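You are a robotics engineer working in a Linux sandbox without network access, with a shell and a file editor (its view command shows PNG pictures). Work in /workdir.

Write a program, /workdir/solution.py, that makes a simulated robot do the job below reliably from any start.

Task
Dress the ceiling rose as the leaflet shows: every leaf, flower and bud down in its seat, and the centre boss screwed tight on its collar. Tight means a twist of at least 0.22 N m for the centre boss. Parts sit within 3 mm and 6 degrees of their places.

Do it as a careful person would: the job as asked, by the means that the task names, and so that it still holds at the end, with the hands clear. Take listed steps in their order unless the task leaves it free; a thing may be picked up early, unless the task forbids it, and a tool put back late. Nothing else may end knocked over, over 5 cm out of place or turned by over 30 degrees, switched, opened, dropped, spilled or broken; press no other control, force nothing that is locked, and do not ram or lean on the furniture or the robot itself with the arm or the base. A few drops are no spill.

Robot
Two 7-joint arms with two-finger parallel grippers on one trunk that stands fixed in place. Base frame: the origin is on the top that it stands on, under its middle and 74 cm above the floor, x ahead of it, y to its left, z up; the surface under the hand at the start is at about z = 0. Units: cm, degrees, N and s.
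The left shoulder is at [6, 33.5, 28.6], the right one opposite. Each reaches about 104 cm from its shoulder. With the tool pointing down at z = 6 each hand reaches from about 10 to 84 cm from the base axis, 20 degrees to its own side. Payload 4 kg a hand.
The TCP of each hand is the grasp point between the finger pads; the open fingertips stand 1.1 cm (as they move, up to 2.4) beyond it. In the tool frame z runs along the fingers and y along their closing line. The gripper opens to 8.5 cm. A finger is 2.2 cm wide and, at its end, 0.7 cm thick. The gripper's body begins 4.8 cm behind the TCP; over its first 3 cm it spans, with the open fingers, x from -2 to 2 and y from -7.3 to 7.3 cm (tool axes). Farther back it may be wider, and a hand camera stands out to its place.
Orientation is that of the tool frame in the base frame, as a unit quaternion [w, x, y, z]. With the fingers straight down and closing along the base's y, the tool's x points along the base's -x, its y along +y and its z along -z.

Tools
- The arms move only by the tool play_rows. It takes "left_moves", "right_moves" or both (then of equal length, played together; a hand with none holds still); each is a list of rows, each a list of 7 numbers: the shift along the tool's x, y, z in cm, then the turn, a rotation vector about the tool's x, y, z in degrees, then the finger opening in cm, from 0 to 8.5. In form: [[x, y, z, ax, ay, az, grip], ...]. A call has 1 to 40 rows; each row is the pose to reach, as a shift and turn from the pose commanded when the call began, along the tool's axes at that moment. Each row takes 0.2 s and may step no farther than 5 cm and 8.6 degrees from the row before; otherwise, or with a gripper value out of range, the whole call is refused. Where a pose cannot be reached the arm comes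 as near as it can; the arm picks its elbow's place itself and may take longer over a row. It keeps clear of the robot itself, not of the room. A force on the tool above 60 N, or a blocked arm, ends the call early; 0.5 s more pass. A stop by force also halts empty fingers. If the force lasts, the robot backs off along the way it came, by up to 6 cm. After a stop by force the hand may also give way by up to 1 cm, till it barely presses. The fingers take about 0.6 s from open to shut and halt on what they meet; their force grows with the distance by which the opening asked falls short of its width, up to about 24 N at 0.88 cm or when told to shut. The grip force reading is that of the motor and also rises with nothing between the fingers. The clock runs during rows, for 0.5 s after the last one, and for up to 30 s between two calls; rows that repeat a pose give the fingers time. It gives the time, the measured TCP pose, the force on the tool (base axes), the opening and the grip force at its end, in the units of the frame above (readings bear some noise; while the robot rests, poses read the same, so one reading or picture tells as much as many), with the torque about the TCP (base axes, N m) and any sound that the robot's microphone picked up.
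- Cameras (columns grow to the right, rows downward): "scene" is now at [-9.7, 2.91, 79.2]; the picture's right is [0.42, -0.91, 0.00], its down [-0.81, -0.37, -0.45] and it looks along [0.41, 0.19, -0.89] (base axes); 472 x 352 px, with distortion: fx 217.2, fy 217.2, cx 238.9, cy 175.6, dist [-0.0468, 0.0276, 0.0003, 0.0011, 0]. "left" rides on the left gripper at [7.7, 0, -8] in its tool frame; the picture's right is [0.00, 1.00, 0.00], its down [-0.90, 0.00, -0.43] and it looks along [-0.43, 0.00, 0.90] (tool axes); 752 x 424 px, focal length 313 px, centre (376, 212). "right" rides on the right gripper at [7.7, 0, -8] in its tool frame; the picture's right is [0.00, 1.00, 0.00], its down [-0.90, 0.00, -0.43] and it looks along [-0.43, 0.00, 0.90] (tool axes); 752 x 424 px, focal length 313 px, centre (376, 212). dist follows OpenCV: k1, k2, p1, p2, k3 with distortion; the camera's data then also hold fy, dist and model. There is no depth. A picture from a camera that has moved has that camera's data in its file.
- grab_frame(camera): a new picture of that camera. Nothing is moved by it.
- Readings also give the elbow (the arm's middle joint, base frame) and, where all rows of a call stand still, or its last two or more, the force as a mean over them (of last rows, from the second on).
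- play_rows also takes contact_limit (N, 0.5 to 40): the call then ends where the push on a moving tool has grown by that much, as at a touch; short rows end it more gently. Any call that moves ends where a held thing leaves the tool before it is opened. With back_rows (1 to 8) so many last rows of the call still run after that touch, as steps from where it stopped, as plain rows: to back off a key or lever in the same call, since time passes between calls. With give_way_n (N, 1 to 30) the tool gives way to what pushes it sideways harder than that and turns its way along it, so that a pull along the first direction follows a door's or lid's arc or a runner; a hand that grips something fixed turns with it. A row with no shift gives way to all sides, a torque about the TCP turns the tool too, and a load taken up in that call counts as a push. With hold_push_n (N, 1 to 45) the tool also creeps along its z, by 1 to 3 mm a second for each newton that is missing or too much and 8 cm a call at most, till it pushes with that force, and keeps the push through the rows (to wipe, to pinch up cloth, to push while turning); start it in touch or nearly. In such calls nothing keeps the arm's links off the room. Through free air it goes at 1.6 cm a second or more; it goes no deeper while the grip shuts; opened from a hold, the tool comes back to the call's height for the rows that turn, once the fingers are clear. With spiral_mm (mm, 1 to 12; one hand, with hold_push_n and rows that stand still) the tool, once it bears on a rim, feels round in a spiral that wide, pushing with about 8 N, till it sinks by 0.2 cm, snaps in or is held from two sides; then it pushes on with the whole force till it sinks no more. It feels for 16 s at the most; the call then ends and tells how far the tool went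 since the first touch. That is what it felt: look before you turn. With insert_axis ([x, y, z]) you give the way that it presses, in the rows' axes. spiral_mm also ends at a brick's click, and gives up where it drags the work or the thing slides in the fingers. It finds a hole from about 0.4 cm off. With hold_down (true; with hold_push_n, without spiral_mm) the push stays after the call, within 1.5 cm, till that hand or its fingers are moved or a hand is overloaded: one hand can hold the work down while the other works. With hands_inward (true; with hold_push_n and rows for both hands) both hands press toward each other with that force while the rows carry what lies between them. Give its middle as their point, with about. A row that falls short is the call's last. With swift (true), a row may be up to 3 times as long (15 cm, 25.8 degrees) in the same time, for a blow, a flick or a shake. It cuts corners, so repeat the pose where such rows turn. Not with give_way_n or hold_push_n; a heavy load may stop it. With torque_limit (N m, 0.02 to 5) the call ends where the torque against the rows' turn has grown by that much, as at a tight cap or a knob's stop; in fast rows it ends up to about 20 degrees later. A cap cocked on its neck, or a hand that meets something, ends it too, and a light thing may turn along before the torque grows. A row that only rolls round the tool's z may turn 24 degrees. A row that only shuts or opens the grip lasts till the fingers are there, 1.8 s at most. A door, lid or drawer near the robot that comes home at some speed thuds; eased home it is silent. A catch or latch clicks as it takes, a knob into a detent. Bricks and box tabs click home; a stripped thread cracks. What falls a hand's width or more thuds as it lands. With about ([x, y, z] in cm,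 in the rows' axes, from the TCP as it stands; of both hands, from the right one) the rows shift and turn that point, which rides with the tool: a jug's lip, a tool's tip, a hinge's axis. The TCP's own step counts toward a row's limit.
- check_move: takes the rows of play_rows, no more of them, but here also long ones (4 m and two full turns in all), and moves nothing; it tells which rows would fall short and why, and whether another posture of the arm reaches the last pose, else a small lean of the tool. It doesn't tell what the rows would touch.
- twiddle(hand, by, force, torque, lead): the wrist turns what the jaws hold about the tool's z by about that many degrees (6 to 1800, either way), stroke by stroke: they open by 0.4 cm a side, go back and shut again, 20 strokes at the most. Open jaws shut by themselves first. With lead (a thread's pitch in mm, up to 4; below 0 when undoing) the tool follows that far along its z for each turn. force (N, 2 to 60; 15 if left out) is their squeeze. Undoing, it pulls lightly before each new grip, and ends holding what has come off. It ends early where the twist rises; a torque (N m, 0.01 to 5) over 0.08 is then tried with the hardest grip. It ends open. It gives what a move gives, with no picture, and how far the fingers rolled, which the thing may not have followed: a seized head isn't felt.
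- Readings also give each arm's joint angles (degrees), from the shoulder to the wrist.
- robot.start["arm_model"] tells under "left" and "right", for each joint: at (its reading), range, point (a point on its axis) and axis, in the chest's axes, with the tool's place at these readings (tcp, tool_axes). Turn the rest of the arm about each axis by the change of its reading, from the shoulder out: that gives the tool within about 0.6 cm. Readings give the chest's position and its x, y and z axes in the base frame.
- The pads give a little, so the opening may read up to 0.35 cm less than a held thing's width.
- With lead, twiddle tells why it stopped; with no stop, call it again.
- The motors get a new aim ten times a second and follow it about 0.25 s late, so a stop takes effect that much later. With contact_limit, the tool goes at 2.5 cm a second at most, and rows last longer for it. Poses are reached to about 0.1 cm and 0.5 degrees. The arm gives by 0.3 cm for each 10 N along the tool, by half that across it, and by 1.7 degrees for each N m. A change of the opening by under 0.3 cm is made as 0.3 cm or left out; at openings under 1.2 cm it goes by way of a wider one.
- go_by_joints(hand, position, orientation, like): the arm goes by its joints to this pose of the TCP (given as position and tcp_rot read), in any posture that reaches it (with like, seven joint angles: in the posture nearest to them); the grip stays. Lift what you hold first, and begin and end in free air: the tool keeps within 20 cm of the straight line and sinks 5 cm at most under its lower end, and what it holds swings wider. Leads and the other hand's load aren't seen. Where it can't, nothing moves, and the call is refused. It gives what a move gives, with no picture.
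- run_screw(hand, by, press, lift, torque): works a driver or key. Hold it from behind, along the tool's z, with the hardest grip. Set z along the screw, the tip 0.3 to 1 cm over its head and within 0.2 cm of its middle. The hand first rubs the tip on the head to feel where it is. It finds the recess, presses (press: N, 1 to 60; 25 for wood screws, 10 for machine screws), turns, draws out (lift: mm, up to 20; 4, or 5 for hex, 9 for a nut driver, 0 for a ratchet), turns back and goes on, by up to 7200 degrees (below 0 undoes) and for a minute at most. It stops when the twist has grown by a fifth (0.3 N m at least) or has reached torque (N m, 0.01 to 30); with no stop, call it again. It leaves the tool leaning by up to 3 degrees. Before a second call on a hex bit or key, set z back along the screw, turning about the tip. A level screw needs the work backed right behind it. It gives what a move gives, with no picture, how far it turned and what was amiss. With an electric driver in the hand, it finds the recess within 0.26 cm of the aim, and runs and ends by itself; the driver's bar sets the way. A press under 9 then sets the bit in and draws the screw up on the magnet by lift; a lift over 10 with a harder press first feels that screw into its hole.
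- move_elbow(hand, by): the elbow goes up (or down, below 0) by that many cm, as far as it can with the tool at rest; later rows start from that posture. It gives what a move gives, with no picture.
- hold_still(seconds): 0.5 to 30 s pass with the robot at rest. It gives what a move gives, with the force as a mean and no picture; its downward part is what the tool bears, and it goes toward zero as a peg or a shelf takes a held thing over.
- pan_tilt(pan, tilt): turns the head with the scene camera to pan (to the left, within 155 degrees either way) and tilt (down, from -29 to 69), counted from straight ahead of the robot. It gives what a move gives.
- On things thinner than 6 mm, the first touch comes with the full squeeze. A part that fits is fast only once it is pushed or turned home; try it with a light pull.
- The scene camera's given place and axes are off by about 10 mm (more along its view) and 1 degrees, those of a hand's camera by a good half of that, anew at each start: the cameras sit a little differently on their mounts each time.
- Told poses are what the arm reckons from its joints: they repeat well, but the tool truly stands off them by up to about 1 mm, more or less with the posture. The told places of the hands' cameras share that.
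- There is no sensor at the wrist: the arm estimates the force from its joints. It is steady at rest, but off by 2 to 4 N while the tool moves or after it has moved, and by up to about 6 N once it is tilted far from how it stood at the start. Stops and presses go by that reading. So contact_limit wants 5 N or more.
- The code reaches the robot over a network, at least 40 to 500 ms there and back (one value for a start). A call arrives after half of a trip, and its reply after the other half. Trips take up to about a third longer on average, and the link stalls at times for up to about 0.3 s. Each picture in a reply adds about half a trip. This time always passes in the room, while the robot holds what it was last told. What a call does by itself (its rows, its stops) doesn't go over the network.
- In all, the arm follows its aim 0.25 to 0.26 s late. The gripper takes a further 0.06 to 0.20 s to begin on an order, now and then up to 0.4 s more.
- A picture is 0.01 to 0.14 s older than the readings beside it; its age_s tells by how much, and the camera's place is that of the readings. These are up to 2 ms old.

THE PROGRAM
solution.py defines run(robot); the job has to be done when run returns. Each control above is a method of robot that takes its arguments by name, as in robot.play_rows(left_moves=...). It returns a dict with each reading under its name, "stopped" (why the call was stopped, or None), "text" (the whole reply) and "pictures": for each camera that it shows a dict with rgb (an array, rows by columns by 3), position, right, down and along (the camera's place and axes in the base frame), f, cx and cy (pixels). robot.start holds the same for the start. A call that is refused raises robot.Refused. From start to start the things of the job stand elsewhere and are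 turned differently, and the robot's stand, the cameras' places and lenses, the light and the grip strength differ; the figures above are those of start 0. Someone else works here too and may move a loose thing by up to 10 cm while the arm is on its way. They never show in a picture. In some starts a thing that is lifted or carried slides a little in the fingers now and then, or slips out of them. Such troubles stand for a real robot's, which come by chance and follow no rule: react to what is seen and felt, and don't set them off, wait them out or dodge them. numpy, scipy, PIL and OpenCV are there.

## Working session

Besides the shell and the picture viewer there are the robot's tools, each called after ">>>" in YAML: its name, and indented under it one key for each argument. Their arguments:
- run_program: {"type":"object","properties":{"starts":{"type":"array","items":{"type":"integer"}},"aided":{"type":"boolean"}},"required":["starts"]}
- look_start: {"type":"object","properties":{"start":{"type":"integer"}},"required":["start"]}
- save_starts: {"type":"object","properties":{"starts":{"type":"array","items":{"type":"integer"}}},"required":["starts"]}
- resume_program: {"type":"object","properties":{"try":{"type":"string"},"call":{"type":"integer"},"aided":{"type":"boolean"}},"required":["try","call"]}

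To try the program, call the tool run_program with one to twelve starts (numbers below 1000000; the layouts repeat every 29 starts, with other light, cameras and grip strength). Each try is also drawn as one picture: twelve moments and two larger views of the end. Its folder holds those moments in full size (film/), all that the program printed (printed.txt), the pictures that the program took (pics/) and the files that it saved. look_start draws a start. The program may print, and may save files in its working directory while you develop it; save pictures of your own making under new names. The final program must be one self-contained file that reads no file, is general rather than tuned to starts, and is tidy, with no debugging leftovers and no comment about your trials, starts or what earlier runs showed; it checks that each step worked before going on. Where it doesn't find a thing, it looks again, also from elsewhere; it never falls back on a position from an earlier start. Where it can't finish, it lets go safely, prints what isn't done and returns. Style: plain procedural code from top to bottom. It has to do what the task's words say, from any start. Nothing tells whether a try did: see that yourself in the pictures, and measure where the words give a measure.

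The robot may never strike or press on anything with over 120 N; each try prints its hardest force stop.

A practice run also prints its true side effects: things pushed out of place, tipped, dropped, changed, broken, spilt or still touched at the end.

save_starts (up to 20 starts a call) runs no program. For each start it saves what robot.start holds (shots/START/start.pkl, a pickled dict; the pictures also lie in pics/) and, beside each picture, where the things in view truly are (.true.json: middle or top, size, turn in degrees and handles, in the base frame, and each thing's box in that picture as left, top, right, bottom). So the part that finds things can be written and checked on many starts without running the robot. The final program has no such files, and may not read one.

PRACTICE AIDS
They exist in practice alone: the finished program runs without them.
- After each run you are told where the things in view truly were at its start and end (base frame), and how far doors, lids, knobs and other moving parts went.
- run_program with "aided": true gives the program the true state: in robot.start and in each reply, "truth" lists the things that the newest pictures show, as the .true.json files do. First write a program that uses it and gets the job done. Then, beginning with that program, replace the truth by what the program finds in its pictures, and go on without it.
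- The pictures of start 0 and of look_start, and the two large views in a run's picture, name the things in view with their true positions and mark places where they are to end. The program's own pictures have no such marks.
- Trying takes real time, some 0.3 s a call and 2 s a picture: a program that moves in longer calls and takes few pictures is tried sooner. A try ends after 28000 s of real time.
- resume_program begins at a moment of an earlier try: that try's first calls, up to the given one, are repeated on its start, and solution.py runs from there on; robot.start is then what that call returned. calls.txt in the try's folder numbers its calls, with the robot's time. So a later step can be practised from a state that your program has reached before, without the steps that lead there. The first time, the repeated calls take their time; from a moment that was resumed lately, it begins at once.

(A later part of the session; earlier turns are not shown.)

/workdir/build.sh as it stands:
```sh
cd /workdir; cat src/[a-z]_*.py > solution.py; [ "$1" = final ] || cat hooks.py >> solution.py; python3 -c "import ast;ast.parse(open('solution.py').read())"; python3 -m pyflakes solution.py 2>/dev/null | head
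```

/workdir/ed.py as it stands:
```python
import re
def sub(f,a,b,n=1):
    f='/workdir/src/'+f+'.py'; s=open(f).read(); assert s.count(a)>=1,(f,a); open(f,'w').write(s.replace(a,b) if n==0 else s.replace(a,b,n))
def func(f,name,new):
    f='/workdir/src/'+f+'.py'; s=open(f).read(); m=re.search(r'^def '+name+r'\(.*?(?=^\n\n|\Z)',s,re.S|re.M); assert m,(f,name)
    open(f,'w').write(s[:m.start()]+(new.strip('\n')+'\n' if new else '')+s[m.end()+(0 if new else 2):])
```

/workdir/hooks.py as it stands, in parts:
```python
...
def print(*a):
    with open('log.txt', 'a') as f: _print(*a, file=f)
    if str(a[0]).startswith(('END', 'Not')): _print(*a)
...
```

```bash
cd /workdir && sed -n 860,1290p solution.py
```

```text
            return None
    stops = []
    for index in range(0, len(samples), 6):
        pose, joints = samples[index]
        lift = max(lifts[max(0, index - 6):index + 7])
        raised = [shift(z=lift + more) @ pose for more in (0, 1.5, 3, 6)]
        raised = [up for up in raised if index == 0 or in_reach(hand, up)]
        if not raised:
            return None
        exact = posture(hand, raised[0])
        stops.append((raised[0], exact if exact is not None and np.abs(exact - joints)[[2, 4, 6]].max() < 15 else joints))
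    return stops + [(goal, last)]


def stopovers(job, hand, ends, first, last):
    """Poses to go by, with their joints: a little off either end, or upright somewhere round the shoulder."""
    draw = job.random.uniform
    for _ in range(150):
        near = [shift(*draw((-10, -10, 2), (10, 10, 14))) @ end @ shift(z=-draw(0, 10)) @ turn(*draw(-15, 15, 3)) for end in ends]
        swing, _, _, _, _, _, spin = first + (last - first) * draw(-0.1, 1.1, 7)
        upright = shift(*SHOULDER[hand][:2], draw(10, HIGH)) @ turn(z=swing) @ shift(17 + 30 * draw() ** 2) @ tool_down(180 - spin)
        yield from ((pose, posture(hand, pose)) for pose in [upright] + near if posture(hand, pose) is not None)


def go_by_joints(job, hand, pose, joints):
    x, y, z, w = Rotation.from_matrix(pose[:3, :3]).as_quat().tolist()
    try:
        return call(job, "go_by_joints", hand=hand, position=pose[:3, 3].tolist(), orientation=[w, x, y, z],
                    like=(joints * JOINT_SIGN[hand]).tolist())
    except job.robot.Refused:
        return False


def follow(job, hand, stops):
    """Straight up to the first stop, by the joints to the last but one, straight down to the last."""
    if stops[0][0][2, 3] > tool_pose(job, hand)[2, 3] + 0.2 and not slide(job, hand, stops[0][0]):
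        return False
    if not all(go_by_joints(job, hand, pose, joints) for pose, joints in stops[1:-1]):
        return False
    return stops[-2][0][2, 3] < stops[-1][0][2, 3] + 0.1 or slide(job, hand, stops[-1][0])


def find_way(job, hand, goal, detour):
    """Routes that lead the tool and what it holds to the goal one after the other, or None."""
    start, first, last = tool_pose(job, hand), joint_angles(job, hand), posture(hand, goal)
    if last is None:
        return None
    balls = np.r_[hand_balls(opening(job, hand)), job.held.balls if job.held else np.zeros((0, 4))]
    posts = np.r_[obstacles(job, hand), [(0, 0, 300, HEIGHT["bud"])]]
    ends = np.r_[arm_balls(hand, start, first, balls), arm_balls(hand, goal, last, balls)]
    aside = np.where(posts[:, 3] > 30, min(1.5, clearance(ends, posts[posts[:, 3] > 30]) - 0.3), 1.5)
    direct = not detour and route(hand, (start, first), (goal, last), balls, posts, aside)
    if direct:
        return [direct]
    from_start, to_goal = [((start, first), [])], [((goal, last), [])]
    for stop in stopovers(job, hand, (start, goal), first, last):
        (a, before), (b, after) = (min(tree, key=lambda node: np.abs((node[0][1] - stop[1]) / LEG).max() + len(node[1]))
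                                   for tree in (from_start, to_goal))
        there, onward = route(hand, a, stop, balls, posts, aside), route(hand, stop, b, balls, posts, aside)
        if there and onward:
            return before + [there, onward] + after
        if there:
            from_start.append((stop, before + [there]))
        if onward:
            to_goal.append((stop, [onward] + after))
    return None


def travel(job, hand, goal):
    """Take the tool over everything to the goal. True if it got there."""
    job.parked.discard(hand)
    for attempt in range(3):
        routes = find_way(job, hand, goal, detour=attempt > 0)
        if routes is None:
            return False
        if all(follow(job, hand, stops) for stops in routes):
            return True
    return False


def park(job, hand):
    if hand not in job.parked:
        if not travel(job, hand, park_pose(hand)):
            raise Unfinished(f"the {hand} arm could not get out of the way")
        job.parked.add(hand)


def hand_at_work(job):
    return HANDS["left" in job.parked]


def use(job, hand):
    park(job, HANDS[hand == "left"])


# ---------------------------------------------------------------- looking round

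def obstacles(job, hand, without=None):
    """Posts (x, y, radius, top) on everything that this arm has to keep clear of."""
    parts = [part for part in job.loose + list(job.seated.values()) if part is not without]
    rose = [rose_posts(job.rose[hand])] if hand in job.rose else []
    return np.concatenate([robot_posts(hand), job.wall, job.fixtures, *rose, *map(part_posts, parts)])


def grab(job, hand):
    picture = job.robot.grab_frame(camera=hand)["pictures"][hand]
    return make_shot(picture, job.mount[hand], balls_at(tool_pose(job, hand), finger_balls(opening(job, hand))))


def locate_rose(job):
    """The rose's middle, roughly, from the head's camera."""
    for pan, tilt in ((0, 62), (35, 60), (-35, 60), (0, 45), (70, 55), (-70, 55)):
        call(job, "pan_tilt", pan=pan, tilt=tilt)
        shot = make_shot(job.robot.grab_frame(camera="scene")["pictures"]["scene"], np.eye(4), [])
        middle = find_disc(shot, (35, 0), 55)
        if middle is not None:
            call(job, "pan_tilt", pan=0, tilt=62)
            return middle
    raise Unfinished("the rose was not found")


def calibrate(job, hand, middle):
    """Find the rose exactly and learn how this hand's camera sits, by circling over the rose."""
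    use(job, hand)
    outward = bearing(middle - SHOULDER[hand][:2])
    shots, marks = [], []
    for spin, side, z in ((0, 0, HIGH), (0, 0, 18), (70, 0, 14), (150, 0, 14), (75, 4, 10), (0, 0, 14),
                          (-70, 0, 14), (-150, 0, 14), (-75, 4, 10)):
        goal = shift(*middle, z) @ tool_down(outward + 180 + spin) @ shift(-side)
        if not travel(job, hand, goal):
            continue
        shot = grab(job, hand)
        disc = find_disc(shot, middle, 8)
        if disc is None:
            continue
        if not shots:
            middle = disc
        rose, seen = fit_rose(shot, find_rims(shot, disc), (1, 1, 1.5, 2, 2, 3), (1.0, 0.5, 0.25, 0.1, 0.1))
        shots.append(shot)
        marks.append(seen)
    if len(shots) < 3:
        raise Unfinished(f"the {hand} hand's camera could not be brought over the rose")
    job.mount[hand], job.rose[hand] = fit_mount(shots, marks, flat(rose, 0))


def survey(job, hand, targets):
    """Pictures from high up until each target on the table has been seen twice, as far as it can be."""
    use(job, hand)
    set_grip(job, hand, OPEN)
    posts, middle = obstacles(job, hand), job.rose[hand][:2, 3]
    tall = posts[posts[:, 3] > 8]
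    views = []
    for x, y, yaw in job.random.uniform((-30, -48, -180), (12, 48, 180), (400, 3)):
        pose = shift(middle[0] + x, middle[1] + y, HIGH) @ tool_down(yaw, -8)
        joints = posture(hand, pose)
        if joints is not None and clearance(arm_balls(hand, pose, joints, hand_balls(OPEN)), posts) > 4:
            views.append((pose, joints, sees(job, pose, targets, tall)))
    wanted, shots = np.full(len(targets), 1.0), []
    while views:
        now = joint_angles(job, hand)
        gains = [wanted[seen].sum() * (1 - np.abs(joints - now).max() / 600) for _, joints, seen in views]
        if max(gains) < max(7, 0.01 * len(targets)):
            break
        pose, _, seen = views.pop(int(np.argmax(gains)))
        if travel(job, hand, pose):
            shots.append(grab(job, hand))
            wanted[seen] = np.where(wanted[seen] == 1, 0.25, 0)
    return shots


def look_closely(job, hand, spot, count):
    """Pictures of this spot from near by, from directions that differ as much as they can."""
    posts, balls, draw = obstacles(job, hand), hand_balls(opening(job, hand)), job.random.uniform
    views = []
    for _ in range(600):
        tool = tool_down(draw(-180, 180), draw(-45, 30))
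        camera = tool @ job.camera
        sight = camera[:3, :3] @ (draw(-0.6, 0.6), -0.25, 1)
        pose = shift(*spot - draw(18, 25) * sight - camera[:3, 3]) @ tool
        joints = posture(hand, pose)
        if (joints is not None and clearance(arm_balls(hand, pose, joints, balls), posts) > 4
                and sees(job, pose, spot[None], posts[posts[:, 3] > 8]).all()):
            views.append((pose, joints, sight / np.linalg.norm(sight)))
    shots, taken = [], [np.array([0, 0, -2])]
    while views and len(shots) < count:
        gains = [np.linalg.norm(taken - sight, axis=1).min() - np.abs(joints - joint_angles(job, hand)).max() / 700
                 for _, joints, sight in views]
        pose, _, sight = views.pop(int(np.argmax(gains)))
        taken.append(sight)
        if travel(job, hand, pose):
            shots.append(grab(job, hand))
    return shots


def sees(job, tool, targets, tall):
    """Which targets the camera shows well, beyond the fingers and the tall things, from this pose of the tool."""
    camera = tool @ job.camera
    local, sight = apply(np.linalg.inv(camera), targets), camera[:3, 3] - targets
    seen = (np.abs(local[:, 0]) < 1.05 * local[:, 2]) & (np.abs(local[:, 1] + 0.22 * local[:, 2]) < 0.36 * local[:, 2])
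    seen &= np.hypot(sight[:, 0], sight[:, 1]) < 0.9 * sight[:, 2]
    for share in (0.1, 0.25, 0.4, 0.55, 0.7):
        seen[seen] = np.maximum(*spacing(level(targets + share * sight, 1)[seen], tall)).min(1, initial=1) > 0
    return seen


def table_targets(job, hand):
    """Spots on this hand's side of the table where parts may lie."""
    spots = floor_grid((0, 0), 57, 3, 0).reshape(-1, 3)
    spots = spots[(spots[:, 0] > -36) & (spots[:, 0] < 31)] + job.rose[hand][:3, 3]
    return spots[spots[:, 1] * np.sign(SHOULDER[hand][1]) > -6]


def shows(job, shot, place):
    """Whether the picture shows this place on the open table, with room round it and nothing tall in the way."""
    x, y, _ = between(job.rose["left"], place)[:3, 3]
    if not (-41 < x < 36 and abs(y) < 62) or max(abs(x), abs(y)) < PLATE_HALF:
        return False
    spot = place[:3, 3] + [0, 0, 1]
    sight = spot + np.outer(np.linspace(0, 0.7, 20), shot.pose[:3, 3] - spot)
    standing = np.r_[job.fixtures, STAND]
    return (apart(shot.pose, place) < 1.3 * shot.pose[2, 3] and clearance(level(sight, 0), standing) > 0
            and in_view(shot, project(shot, spot + level(ring(0.8, 6), 0))).all())


def empty_seats(job):
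    """The seats that are still to be filled, in the leaflet's order."""
    return [(kind, number) for kind in ORDER for number in range(len(seat_poses(kind))) if (kind, number) not in job.seated]


def surplus(job, kind):
    """How many more parts of this kind are known to lie about than it has empty seats."""
    return sum(part.kind == kind for part in job.loose) - sum(other == kind for other, _ in empty_seats(job))


def missing(job):
    return [kind for kind in ORDER if surplus(job, kind) < 0]


def forget(job, part):
    job.loose = [other for other in job.loose if other is not part]


def update_parts(job, shots, fitted=None):
    """Bring the list of parts on the table in line with these pictures, but for one that has just been fitted."""
    def on_table(shot, place):
        return shows(job, shot, place)
    known = []
    for part in job.loose:
        views = [shot for shot in shots if part is not fitted and part.turns != ASTRAY and on_table(shot, part.place)
                 and contrast(shot, part.place, part.points)[1] > 0.9]
        again = moved_to(part, part.place, part.turns)
        if views:
            fit_part(views, again, (0.7, 0.4, 0.2))
        if not views or again.score > 0.4:
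            known.append(again if views and again.score > 0.8 else part)
    job.loose = find_parts(shots, on_table, known)
    sure, doubtful = ([part for part in job.loose if (surplus(job, part.kind) > 0) == doubt] for doubt in (False, True))
    job.loose = with_best(sure, doubtful + find_toppled(shots, on_table, sure, missing(job)), -1)


def look_for_stray(job, hand, shots, place, half):
    """Take close pictures of the unknown plaster that these show round this place, till a missing part is made out."""
    bodies = [apply(part.place, part.points) for part in job.loose + list(job.seated.values())]
    bodies += [lathe((radius, 0), (radius, top)) + [x, y, 0] for x, y, radius, top in np.r_[job.fixtures, STAND]]
    spots = stray_spots(shots, [unexplained(shot, job.rose[hand], bodies) for shot in shots], place[:2, 3], half)
    for _, spot in zip(range(3), spots):
        close = look_closely(job, hand, spot, 5)
        votes = [unexplained(shot, job.rose[hand], bodies) for shot in close]
        strays = [fit_stray(kind, close, votes, obstacles(job, hand), spot, job.random) for kind in missing(job) if len(close) > 2]
        strays = [(gain, part) for gain, part in strays if part.score > 0.3]
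        if strays:
            job.loose.append(max(strays, key=lambda option: option[0])[1])
            return


def look_all_over(job):
    return [shot for hand in HANDS for shot in survey(job, hand, table_targets(job, hand))]


def look_round(job):
    """Learn where the leaflet, the decor and the loose parts are."""
    grid = floor_grid(job.rose["left"][:2, 3], 64, 0.5, 0)
    for _ in range(3):
        shots = look_all_over(job)
        white = least_white(shots, grid)
        leaflet = find_leaflet(white, grid)
        if leaflet is not None:
            break
    else:
        raise Unfinished("the leaflet was not found")
    white[np.abs(grid[..., 0] - job.rose["left"][0, 3]) > 42] = 0
    job.fixtures = np.r_[leaflet_posts(leaflet), decor_posts(white, grid)]
    update_parts(job, shots)


def rose_in(job, hand, shot):
    """The rose as this picture shows it, which takes out the arm's own small errors at this posture."""
    rose, marks = fit_rose(shot, job.rose[hand], (0.3, 0.3, 0.3, 0.5, 0.5, 0.5), (0.5, 0.25, 0.1, 0.1))
    return rose if len(marks[0]) > 25 else job.rose[hand]


def seat_miss(shot, rose, seat):
    """How far the picture shows the part to be from its place in this seat; NaN if the seat is out of view."""
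    place = rose @ seat_poses(seat[0])[seat[1]]
    part = new_part(seat[0], place)
    if contrast(shot, place, part.points)[1] < 0.9:
        return np.nan
    fit_part([shot], part, (0.5, 0.25, 0.15))
    if part.score < 0.6 or (part.score < 0.9 and recognise([shot], part).turns == 1):
        return np.inf
    return apart(place, part.place) + abs(between(place, part.place)[1, 0]) * LEAF_LENGTH / 2


def least_miss(views, seat):
    return np.fmin.reduce([np.nan] + [seat_miss(shot, rose, seat) for shot, rose in views])


def look_at_rose(job):
    """Check which seats are filled, more closely where in doubt, and look for missing parts on the rose and its plate."""
    hand = hand_at_work(job)
    shots = survey(job, hand, apply(job.rose[hand], level(ring(12, 60), FLOOR)))
    views = [(shot, rose_in(job, hand, shot)) for shot in shots]
    for seat in [*job.seated, *empty_seats(job)]:
        if seat[0] == "boss" or (seat[0] == "collar" and ("boss", 0) in job.seated):
            continue
        place, miss = job.rose[hand] @ seat_poses(seat[0])[seat[1]], least_miss(views, seat)
        if miss > OUT_OF_SEAT if seat in job.seated else IN_SEAT < miss < 2 * OUT_OF_SEAT:
            close = look_closely(job, hand, apply(place, (0, 0, 1)), 2)
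            miss = np.fmin(miss, least_miss([(shot, rose_in(job, hand, shot)) for shot in close], seat))
        if miss < IN_SEAT:
            job.seated[seat] = new_part(seat[0], place)
        elif miss > OUT_OF_SEAT:
            job.seated.pop(seat, None)
    job.loose = [part for part in job.loose if part.turns != ASTRAY]
    if missing(job):
        look_for_stray(job, hand, shots, job.rose[hand], PLATE_HALF + 3)


def search_near(job, hand, place, kind):
    """Look for a part of this kind that was last known to be about this place."""
    shots = survey(job, hand, floor_grid(place[:2, 3], 12, 3, 0).reshape(-1, 3))
    update_parts(job, shots)
    if shots and kind in missing(job):
        look_for_stray(job, hand, shots, place, 11)
    if kind in missing(job):
        look_at_rose(job)


def begin(robot):
    start = robot.start
    job = SimpleNamespace(robot=robot, reading=start, grip=dict.fromkeys(HANDS, OPEN), parked=set(), rose={},
                          mount=dict.fromkeys(HANDS, np.eye(4)), wall=np.zeros((0, 4)), fixtures=np.zeros((0, 4)),
                          loose=[], seated={}, held=None, failed=[], random=np.random.default_rng(0))
    job.camera = between(tool_pose(job, "left"), make_shot(start["pictures"]["left"], np.eye(4), []).told)
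    return job


# ---------------------------------------------------------------- choosing a grasp

def new_hold(tool, width, strain):
    """The tool's pose on a part's place, the part's width there, how awkward it is, and the openings that show a grip."""
    return SimpleNamespace(tool=tool, width=width, strain=strain, least=0.82 * width, most=1.18 * width)


def pinch(width, x, z, gap, spin, pitch):
    """A hold: the pads on the spot (x, 0, z) of a part's place, the fingertips' lower corner at the height gap."""
    slope = np.radians(pitch)
    aside = 0.7 * np.clip(pitch / 40, -1, 1) if z < 1.2 else 0
    depth = (z - gap - (1.1 - abs(aside)) * abs(np.sin(slope))) / np.cos(slope)
    tool = shift(x, 0, z) @ tool_down(spin, pitch) @ shift(-aside, 0, depth - fingertip(width))
    return new_hold(tool, width, abs(pitch))


def seating_holds(kind):
    pitches = (0,) if kind == "boss" else (0, -8, 8, -16, 16)
    return [pinch(WIDTH[kind], *PINCH[kind], spin, pitch) for pitch in pitches for spin in ((0, 180) if kind == "leaf" else (0,))]


def across(part):
    """The width of a toppled part along the y of its place."""
    return LEAF_LENGTH if part.kind == "leaf" else WIDTH[part.kind]


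def tipped(part):
    """The quarter turns that a toppled part is to be left at. A flower is unsteady on its edge, so it goes past that."""
    return TEETERING if (part.kind, part.turns) == ("flower", 2) else max(0, part.turns - 1)


def tipping_holds(part):
    """Holds on a toppled part that still clear the table once it has been tipped; a bud is dropped the last bit."""
    size = np.array([HEIGHT[part.kind], WIDTH[part.kind]])[::1 if part.turns == 1 else -1]
    holds = []
    for pitch in (46, 47.5) if tipped(part) == TEETERING else (32, 26, 38):
        corner = 0.25 + 1.1 * np.array([np.cos(np.radians(pitch)), np.sin(np.radians(pitch))])
        x, z = np.maximum(corner - (0.55 * (part.kind == "bud"), 0), size / 2 - 0.85)
        tool = shift(x - size[0] / 2, 0, z) @ tool_down(180, pitch) @ shift(z=-fingertip(across(part)))
        holds.append(new_hold(tool, across(part), pitch))
    return holds


def fetching_holds(part):
    """Every hold that will do to move the part to another place on the table."""
    x, z, _ = PINCH[part.kind]
    if part.turns:
        x, _, z = apply(part.rest, (0, 0, z))
        ways = [(across(part), x, z, max(0.3, z - 1.35), spin) for spin in (0, 180)]
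    elif part.kind == "leaf":
        ways = [(WIDTH["leaf"], x, z, 0.3, spin) for spin in (0, 180, 14, -14, 166, -166)]
        ways += [(LEAF_ASKEW, 0.3, z, 0.3, spin) for spin in (35, -35, 145, -145)]
        ways += [(LEAF_LENGTH, 0, z, 0.3, spin) for spin in (90, -90)]
    else:
        ways = [(WIDTH[part.kind], x, z, z - 0.55, 0)]
    return [pinch(*way, pitch) for pitch in (0, -10, 10, -20, 20, -30, 30, -38, 38, -46, 45, -55) for way in ways]


def rough_holds(part):
    """Holds from any side on the part just as it rests, wherever the pads meet it nearly face to face."""
    holds, body = [], filled(part.points, 0.12)
    for spin in [0] if is_round(part) else range(0, 360, 15):
        points = apply(turn(z=-spin), body)
        x, _, z = points.mean(0)
        for gap in np.unique((z - np.array([1.2, 0.8, 0.5, 0.25])).clip(0.25)):
            strip = points[(np.abs(points[:, 0] - x) < 1.1) & (points[:, 2] > gap)]
            a, b = (strip[side * strip[:, 1] > (side * strip[:, 1]).max() - 0.12].mean(0) for side in (1, -1))
            width, depth = a[1] - b[1] + 0.2, min(a[2], b[2]) - gap
            skew = np.degrees(np.arctan2(np.hypot(*(a - b)[::2]), width))
            for pitch in (0, -20, 20) if skew < 30 and depth > 0.15 and width < OPEN - 0.5 else ():
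                tool = turn(z=spin) @ shift(x, (a[1] + b[1]) / 2) @ pinch(width, 0, gap + max(depth, 0.55), gap, 0, pitch).tool
                holds.append(new_hold(tool, width, 30 + abs(pitch) + 3 * skew + 120 * max(0, 0.6 - depth)))
                holds[-1].least, holds[-1].most = 1.0, width + 0.8
    return holds
```

```bash
cd /workdir && sed -n 1290,1716p solution.py
```

```text
    return holds


def spins_of(part):
    """The turns about the vertical that leave the part as it is."""
    return range(0, 360, 15) if is_round(part) else [0]


def ease(job, hand, tool, balls, posts):
    """How well the arm gets to this pose from above: below 0 not at all, at best 3."""
    above = shift(z=4.5) @ tool
    if not (in_reach(hand, tool) and in_reach(hand, above)):
        return -1
    postures = posture(hand, tool), posture(hand, above)
    if any(joints is None for joints in postures) or np.ptp(postures, axis=0).max() > 45:
        return -1
    if any(who == hand and apart(pose, tool) < 2 and np.linalg.norm(six_of(between(pose, tool))[3:]) < 20 for who, pose in job.failed):
        return -1
    arm = arm_balls(hand, tool, postures[0], balls)
    small, large = arm[arm[:, 3] <= 1], arm[arm[:, 3] > 1]
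    near = posts[np.hypot(*(posts[:, :2] - tool[:2, 3]).T) - posts[:, 2] < 12]
    room = min(clearance(small, near[near[:, 3] > (small[:, 2] - small[:, 3]).min() - 0.1]), clearance(large, posts) - 0.4,
               3 * (large[:, 2] - large[:, 3]).min() - 1.3)
    span = np.linalg.norm(wrist_from_shoulder(hand, tool))
    margins = np.minimum([room - 0.1, min(joint_room(np.array(postures)) / 6, (72.6 - span) / 2.5)], 2)
    return margins.min() + margins.sum() / 4 if margins.min() > 0 else -1


def easiest(job, hand, place, spins, hold, spare, posts):
    """The ease and the best turn of this place, for the hold with the fingers open by so much to spare."""
    balls = np.r_[hand_balls(min(OPEN, hold.width + spare)), finger_balls(hold.width)]
    best = -1, None
    for turned in (place @ turn(z=spin) for spin in spins):
        score = ease(job, hand, turned @ hold.tool, balls, posts)
        if score > 0:
            score += 0.3 - np.abs(posture(hand, turned @ hold.tool) - joint_angles(job, hand)).max() / 1200
            best = max(best, (score, turned), key=lambda option: option[0])
    return best


def best_pick(job, hand, part, hold, posts):
    score, place = easiest(job, hand, part.place, spins_of(part), hold, 1.3, posts)
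    return SimpleNamespace(score=score, hand=hand, part=part, place=place, hold=hold, turns=part.turns, seat=None)


def ways_to_seat(job, kind, numbers):
    """For each hand and hold, the easiest of these seats to put a part in; the best ways first."""
    ways, spins = [], spins_of(new_part(kind, np.eye(4)))
    for hand in HANDS:
        posts = obstacles(job, hand)
        for hold in seating_holds(kind):
            options = [(*easiest(job, hand, job.rose[hand] @ seat_poses(kind)[number], spins, hold, 0.8, posts), number)
                       for number in numbers]
            score, goal, number = max(options, key=lambda option: option[0])
            if score > 0:
                ways.append(SimpleNamespace(score=score, hand=hand, hold=hold, goal=goal, seat=(kind, number)))
    return sorted(ways, key=lambda way: way.hold.strain / 12 - way.score)


def plan_direct(job, parts, ways):
    """The easiest move that takes one of these parts straight to a seat, or None."""
    best = None
    for part in parts:
        posts = {hand: obstacles(job, hand, part) for hand in HANDS}
        for way in [] if part.turns else ways:
            extra = 0.6 * (way.hand not in job.parked) - way.hold.strain / 12
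            if best is not None and min(way.score, 1.6) + 0.2 * (way.score + 3.3) + extra < best.score + 0.1:
                continue
            plan = best_pick(job, way.hand, part, way.hold, posts[way.hand])
            if plan.score > 0:
                plan.score = min(way.score, plan.score, 1.6) + 0.2 * (way.score + plan.score) + extra
                plan.goal, plan.seat = way.goal, way.seat
                best = plan if best is None or plan.score > best.score else best
    return best


def free_spots(job, part):
    """Places on the table to set the part down at, the roomiest and nearest first."""
    posts = np.r_[obstacles(job, "left", part), obstacles(job, "right", part)]
    middle = job.rose["left"][:3, 3]
    spots = floor_grid(middle, 48, 4, 0).reshape(-1, 3)
    spots = spots[np.abs(spots[:, 0] - middle[0]) < 25]
    room = (spacing(level(spots, 0), posts)[0] - 0.4 * posts[:, 3].clip(0, 15)).min(1)
    distance = np.linalg.norm(spots - part.place[:3, 3], axis=1) + np.linalg.norm(spots - middle, axis=1)
    return [shift(*spots[index]) for index in np.argsort(distance / 25 - np.minimum(room, 6)) if room[index] > 3.3]


def put_downs(job, hand, part, place, turns, hold, posts):
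    """The ways to set the part down in this hold, spot by spot, those first that turn the joints least."""
    tool = moved_to(part, place, turns).rest @ between(part.rest, hold.tool)
    balls, picked = hand_balls(min(OPEN, hold.width + 1.3)), posture(hand, place @ hold.tool)
    for spot in free_spots(job, part):
        goals = [(goal, posture(hand, goal @ tool)) for goal in (spot @ turn(z=spin) for spin in range(0, 360, 30))]
        swings = [(np.abs((joints - picked) * [1, 1, 1, 1, 1.5, 1, 0.3]).max(), goal) for goal, joints in goals if joints is not None]
        for swing, goal in sorted(swings, key=lambda option: option[0]):
            if ease(job, hand, goal @ tool, balls, posts) > 1.2:
                yield moved_to(part, goal, turns)


def plan_by_table(job, part, holds, turns, good):
    """A move that leaves the part elsewhere on the table, resting as asked, where good(part) holds; or None."""
    posts = {hand: obstacles(job, hand, part) for hand in HANDS}
    picks = [best_pick(job, hand, part, hold, posts[hand]) for hand in HANDS for hold in holds]
    picks = sorted((pick for pick in picks if pick.score > 0), key=lambda pick: pick.hold.strain / 30 - pick.score)
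    judged = []
    for plan in picks[:3] + picks[3::4][:3]:
        for there in put_downs(job, plan.hand, part, plan.place, turns, plan.hold, posts[plan.hand]):
            key = (*there.place[:2, 3].round(), is_round(there) or round(bearing(there.place[:, 0])))
            if key not in judged and good(there, posts):
                plan.goal, plan.turns = there.place, turns
                return plan
            judged.append(key)
    return None


def plan_next(job, kind, numbers):
    """The next move for this kind of part: to a seat if that can be done, else to a better place on the table."""
    def handy(part, posts):
        hold = (tipping_holds(part) if part.turns else seating_holds(part.kind))[0]
        return any(best_pick(job, hand, part, hold, posts[hand]).score > 2 for hand in HANDS)

    def ready(part, posts):
        if part.turns:
            return part.turns == TEETERING or handy(part, posts)
        return any(best_pick(job, way.hand, part, way.hold, posts[way.hand]).score > 1.2 for way in ways[:4])
    for part in job.loose:
        plan = part.turns == ASTRAY and plan_by_table(job, part, rough_holds(part), ASTRAY, lambda *_: True)
        if plan:
            return plan
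    parts, ways = [part for part in job.loose if part.kind == kind and part.turns != ASTRAY], ways_to_seat(job, kind, numbers)
    plan = plan_direct(job, parts, ways)
    if plan is not None and plan.score > 0.6:
        return plan
    for part in parts if ways else []:
        holds = tipping_holds(part) if part.turns else fetching_holds(part)
        by_table = plan_by_table(job, part, holds, tipped(part), ready)
        if by_table is not None and (plan is None or by_table.score > 1.5):
            return by_table
    for part in parts if ways else []:
        plan = plan or plan_by_table(job, part, fetching_holds(part) + rough_holds(part), part.turns, handy)
    return plan


# ---------------------------------------------------------------- picking up and putting down

def look_from(job, hand, tool):
    """A pose over this one from which the camera looks as nearly straight down on the spot as the room allows."""
    back = 4.5 * max(0, 1 - (180 - lean(tool)) / 30)
    posts, there = obstacles(job, hand), posture(hand, tool)
    for pose in (shift(z=3.2) @ tool @ shift(-back, 0, -3.5), shift(z=7) @ tool):
        joints = posture(hand, pose)
        if joints is not None and there is not None and np.abs(joints - there).max() < 45:
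            if clearance(arm_balls(hand, pose, joints, hand_balls(opening(job, hand))), posts) > 1.5:
                return pose
    return shift(z=4.5) @ tool


def rise(job, hand, by):
    return slide(job, hand, shift(z=by) @ tool_pose(job, hand), pace=1.5)


def still_there(shot, part):
    again = moved_to(part, part.place, part.turns)
    fit_part([shot], again, (0.7, 0.4, 0.2))
    return again.score > 0.4 and apart(again.place, part.place) < 0.5


def take_aim(job, plan):
    """Look at the part closely. Gives it and the place to grip it by, or None if the plan no longer suits it."""
    hand, hold = plan.hand, plan.hold
    view = look_from(job, hand, plan.place @ hold.tool)
    if not travel(job, hand, view):
        job.failed.append((hand, plan.place @ hold.tool))
        return None
    if plan.part.turns == ASTRAY:
        return plan.part, plan.place
    shot = grab(job, hand)
    part = recognise([shot], plan.part)
    if part.score > 0.5 and part.turns != plan.part.turns:
        part = recognise([shot] + look_closely(job, hand, apply(part.place, (0, 0, 1)), 3), plan.part)
        if not travel(job, hand, view):
            return None
    forget(job, plan.part)
    if part.score < 0.5 or apart(part.place, plan.place) > 1.5:
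        search_near(job, hand, plan.place, part.kind)
        return None
    job.loose.append(part)
    update_parts(job, [shot], part)
    if part.turns != plan.part.turns or not (is_round(part) or between(plan.place, part.place)[0, 0] > 0.8):
        return None
    place = shift(*part.place[:3, 3]) @ turn(z=bearing(plan.place[:, 0])) if is_round(part) else part.place
    _, place = easiest(job, hand, place, (0, -6, 6, -12, 12) if is_round(part) else [0], hold, 1.3, obstacles(job, hand, part))
    if place is None:
        job.failed.append((hand, plan.place @ hold.tool))
        return None
    return part, place


def pick_up(job, plan):
    """Grip the part and lift it. True if it is in the fingers."""
    hand, hold = plan.hand, plan.hold
    use(job, hand)
    set_grip(job, hand, hold.width + 1.3)
    aim = take_aim(job, plan)
    if aim is None:
        return False
    part, place = aim
    tool = place @ hold.tool
    if not home_in(job, hand, shift(z=4) @ tool):
        job.failed.append((hand, tool))
        return False
    forget(job, part)
    if part.turns != ASTRAY and not still_there(grab(job, hand), part):
        search_near(job, hand, place, part.kind)
        return False
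    arrived = slide(job, hand, tool, pace=0.6, contact_limit=9)
    in_tool = between(tool_pose(job, hand), place)
    if arrived:
        set_grip(job, hand, 0)
    if not (arrived and hold.least < opening(job, hand) < hold.most):
        job.failed.append((hand, tool))
        set_grip(job, hand, hold.width + 1.3)
        rise(job, hand, 5)
        search_near(job, hand, place, part.kind)
        return False
    in_tool[1, 3] = np.linalg.inv(hold.tool)[1, 3]
    pose, later = in_tool @ part.rest, moved_to(part, place, plan.turns)
    job.held = SimpleNamespace(hand=hand, width=hold.width, least=0.75 * hold.least, pose=pose,
                               balls=balls_at(pose @ np.linalg.inv(later.rest), part_balls(later)))
    rise(job, hand, 4.2)
    return True


def let_go(job, spare):
    hand, width = job.held.hand, opening(job, job.held.hand)
    job.held = None
    set_grip(job, hand, width + spare)
    rise(job, hand, 4.5)


def lower(job, tool, beyond):
    """Lower the held part till it touches, to so far under this pose at most. Gives how high over the pose it stays."""
    hand = job.held.hand
    slide(job, hand, shift(z=-beyond) @ tool, pace=0.1, contact_limit=5)
    return tool_pose(job, hand)[2, 3] - tool[2, 3]


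def put_on_table(job, part, leeway):
    """Set the held part down so that it is this part; it may touch down so much too high. True if it has been let go."""
    hand = job.held.hand
    tool = part.place @ part.rest @ np.linalg.inv(job.held.pose)
    if not (travel(job, hand, shift(z=4.2) @ tool) and slide(job, hand, shift(z=leeway + 0.2) @ tool, contact_limit=9)
            and lower(job, tool, 0.8) < leeway):
        job.failed.append((hand, tool))
        return False
    let_go(job, 1.3)
    if part.turns in (ASTRAY, TEETERING):
        search_near(job, hand, part.place, part.kind)
    else:
        job.loose.append(part)
    return True


def feel_into_seat(job, tool):
    """Lower the held part to this pose; if it stays high, feel round for the seat. True if it went in."""
    hand = job.held.hand
    if lower(job, tool, 0.4) < 0.12:
        return True
    play(job, hand, np.zeros((3, 6)), hold_push_n=6, spiral_mm=5, insert_axis=(-tool[2, :3]).tolist())
    return tool_pose(job, hand)[2, 3] < tool[2, 3] + (0.7 if stopped_by(job, "two sides") else 0.35)


def catch_thread(job, tool):
    """Press the boss on the stud and turn it, round about this pose, till a light pull no longer lifts it."""
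    hand = job.held.hand
    for nudge in [(0, 0), *ring(0.13, 6)[[0, 3, 1, 4, 2, 5]], *ring(0.27, 9)]:
        target = shift(*nudge) @ tool
        if not home_in(job, hand, shift(z=1.4) @ target):
            return False
        lower(job, target, 0)
        play(job, hand, [(0, 0, 0, 0, 0, angle) for angle in (0, 0, 10, 20, 30, 40, 50, 50)], hold_push_n=6)
        pressed = tool_pose(job, hand)
        slide(job, hand, shift(z=0.7) @ pressed, pace=0.1, contact_limit=8)
        if tool_pose(job, hand)[2, 3] < pressed[2, 3] + 0.3:
            slide(job, hand, shift(z=-0.3) @ pressed, pace=0.1, contact_limit=5)
            return True
    return False


def screw_tight(job):
    """Turn the boss down till the twist rises, and try that twist once more. If it jams early, take it off again."""
    hand, turned, stops = job.held.hand, 0, 0
    for twist in TWISTS:
        down = stops or turned > THREAD
        call(job, "twiddle", hand=hand, by=200 if down else 1500, force=15, torque=twist, lead=0.5 if down else PITCH)
        turned += job.reading["fingers rolled"]
        stops = stops + 1 if stopped_by(job, "torque") else 0
        if stops == 2:
            break
    if stops == 2 and turned > 900:
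        return True
    for _ in range(4):
        call(job, "twiddle", hand=hand, by=-1800, force=30, lead=-PITCH)
        if opening(job, hand) < job.held.width + 0.2:
            return False
    let_go(job, 0.3)
    raise Unfinished("the boss went neither tight nor off again")


def true_hold(job, shot):
    """A leaf may turn between the pads: take its direction from the picture."""
    pose = tool_pose(job, job.held.hand) @ job.held.pose
    leaf = new_part("leaf", pose)
    fit_part([shot], leaf, (0.4, 0.25, 0.15))
    askew, pads = bearing(between(pose, leaf.place)[:, 0]), PINCH["leaf"][0]
    if leaf.misfit < 0.07 and abs(askew) > 1.2:
        job.held.pose = job.held.pose @ shift(pads) @ turn(z=askew) @ shift(-pads)


def put_in_seat(job, plan):
    """Put the held part in its seat, let go of it and look at it. False if it is still held."""
    hand, kind = plan.hand, plan.seat[0]
    above = shift(z={"collar": 2.6, "boss": 1.4}.get(kind, 0.85))
    tool = plan.goal @ np.linalg.inv(job.held.pose)
    if not (travel(job, hand, shift(z=0.5) @ above @ tool) and home_in(job, hand, shift(z=0.5) @ above @ tool)):
        job.failed.append((hand, tool))
        return False
    shot = grab(job, hand)
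    if kind == "leaf":
        true_hold(job, shot)
    goal = flat(rose_in(job, hand, shot) @ between(job.rose[hand], plan.goal), plan.goal[2, 3])
    tool = goal @ np.linalg.inv(job.held.pose)
    if not home_in(job, hand, above @ tool):
        job.failed.append((hand, tool))
        return False
    if not (catch_thread(job, tool) and screw_tight(job) if kind == "boss" else feel_into_seat(job, tool)):
        return False
    let_go(job, 0.8)
    job.seated[plan.seat] = new_part(kind, plan.goal)
    if kind != "boss":
        travel(job, hand, look_from(job, hand, tool))
        shot = grab(job, hand)
        if not seat_miss(shot, rose_in(job, hand, shot), plan.seat) < IN_SEAT:
            rise(job, hand, 2)
            del job.seated[plan.seat]
            look_at_rose(job)
    return True


def put_back(job, plan):
    """Set the held part down on a free spot of the table, resting as it did before."""
    rise(job, plan.hand, 2)
    ways = put_downs(job, plan.hand, plan.part, plan.place, plan.part.turns, plan.hold, obstacles(job, plan.hand))
    if not any(put_on_table(job, there, min(3, 1 + 0.7 * count)) for count, there in zip(range(12), ways)):
        raise Unfinished(f"no place was found to set a {plan.part.kind} down")


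def make_move(job, plan):
    try:
        if not pick_up(job, plan):
            return
        if not (put_in_seat(job, plan) if plan.seat else put_on_table(job, moved_to(plan.part, plan.goal, plan.turns), 1)):
            put_back(job, plan)
    except Dropped:
        job.held = None
        place = tool_pose(job, plan.hand)
        rise(job, plan.hand, 6)
        search_near(job, plan.hand, place, plan.part.kind)


# ---------------------------------------------------------------- the job

def get_ready(job):
    for hand in HANDS:
        rise(job, hand, HIGH + 3 - tool_pose(job, hand)[2, 3])
    for hand in HANDS:
        park(job, hand)
    middle = locate_rose(job)
    job.wall = wall_posts(middle)
    for hand in HANDS:
        calibrate(job, hand, middle)
    look_round(job)


def dress(job):
    """Fill the seats in the leaflet's order, till a look at the whole rose shows none empty."""
    searches = 0
    for _ in range(90):
        if not empty_seats(job):
            look_at_rose(job)
        if not empty_seats(job):
            return
        kind = empty_seats(job)[0][0]
        plan = plan_next(job, kind, [number for other, number in empty_seats(job) if other == kind])
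        if plan is not None:
            make_move(job, plan)
        elif searches < 4:
            searches += 1
            job.failed = []
            update_parts(job, look_all_over(job))
            look_at_rose(job)
        else:
            break
    raise Unfinished(f"a {kind} could not be brought to its seat")


def stand_clear(job):
    """Set down what is still held, on whatever is under it, and take both hands away."""
    held, job.held = job.held, None
    if held is not None:
        pose = tool_pose(job, held.hand)
        slide(job, held.hand, shift(z=-pose[2, 3]) @ pose, pace=0.3, contact_limit=6)
        set_grip(job, held.hand, held.width + 1.3)
        rise(job, held.hand, 6)
    for hand in HANDS:
        if hand not in job.parked and not travel(job, hand, park_pose(hand)):
            print(f"The {hand} arm could not be taken to the side.")


def run(robot):
    job = begin(robot)
    try:
        get_ready(job)
        dress(job)
    except (Unfinished, robot.Refused) as reason:
        print(f"Not finished: {reason}. Still empty:", ", ".join(f"{kind} {number + 1}" for kind, number in empty_seats(job)))
    stand_clear(job)
```

```bash
cd /workdir && python3 - <<'E'
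from ed import *
func('c_pic','back_project','')
E
sh build.sh final
diff final_keep.py solution.py
python3 - <<'E'
import ast,re,collections
src=open('/workdir/solution.py').read(); t=ast.parse(src)
loads=collections.Counter(n.id for n in ast.walk(t) if isinstance(n,ast.Name) and isinstance(n.ctx,ast.Load))
defs=[]
for n in t.body:
    if isinstance(n,(ast.FunctionDef,ast.ClassDef)): defs.append(n.name)
    elif isinstance(n,ast.Assign): defs+=[m.id for tg in n.targets for m in ast.walk(tg) if isinstance(m,ast.Name)]
    elif isinstance(n,(ast.Import,ast.ImportFrom)): defs+=[(a.asname or a.name) for a in n.names]
print('unused top-level:',[d for d in defs if not loads[d]])
for f in ast.walk(t):
    if isinstance(f,ast.FunctionDef):
        st={m.id for m in ast.walk(f) if isinstance(m,ast.Name) and isinstance(m.ctx,ast.Store)}|{a.arg for a in f.args.args}
        ld={m.id for m in ast.walk(f) if isinstance(m,ast.Name) and isinstance(m.ctx,ast.Load)}
        u=st-ld-{'_'}
        if u: print(f.name,u)
print(re.findall(r'open\(|truth|imwrite|pickle|time\.sleep',src))
E
md5sum solution.py
```

```text
268,273d267
< def back_project(shot, pixels, z):
<     """Where the rays through these pixels meet the level z."""
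<     rays = level((np.reshape(pixels, (-1, 2)) - shot.centre) / shot.focal, 1) @ shot.pose[:3, :3].T
<     return shot.pose[:3, 3] + rays * (z - shot.pose[2, 3]) / np.minimum(rays[:, 2:], -0.02)
< 
< 
unused top-level: []
put_downs {'swing'}
[]
83356439a2bce0fc88f6733416cbdc6c  solution.py
```

```bash
cd /workdir && sed -i 's/        for swing, goal in sorted(swings, key=lambda option: option\[0\]):/        for _, goal in sorted(swings, key=lambda option: option[0]):/' src/*.py && sh build.sh final && diff final_keep.py solution.py; cp solution.py final_keep2.py; md5sum solution.py
```

```text
268,273d267
< def back_project(shot, pixels, z):
<     """Where the rays through these pixels meet the level z."""
<     rays = level((np.reshape(pixels, (-1, 2)) - shot.centre) / shot.focal, 1) @ shot.pose[:3, :3].T
<     return shot.pose[:3, 3] + rays * (z - shot.pose[2, 3]) / np.minimum(rays[:, 2:], -0.02)
< 
< 
1384c1378
<         for swing, goal in sorted(swings, key=lambda option: option[0]):
---
>         for _, goal in sorted(swings, key=lambda option: option[0]):
2b924a23c61edb0ae09fa69ffd2d2e6e  solution.py
```

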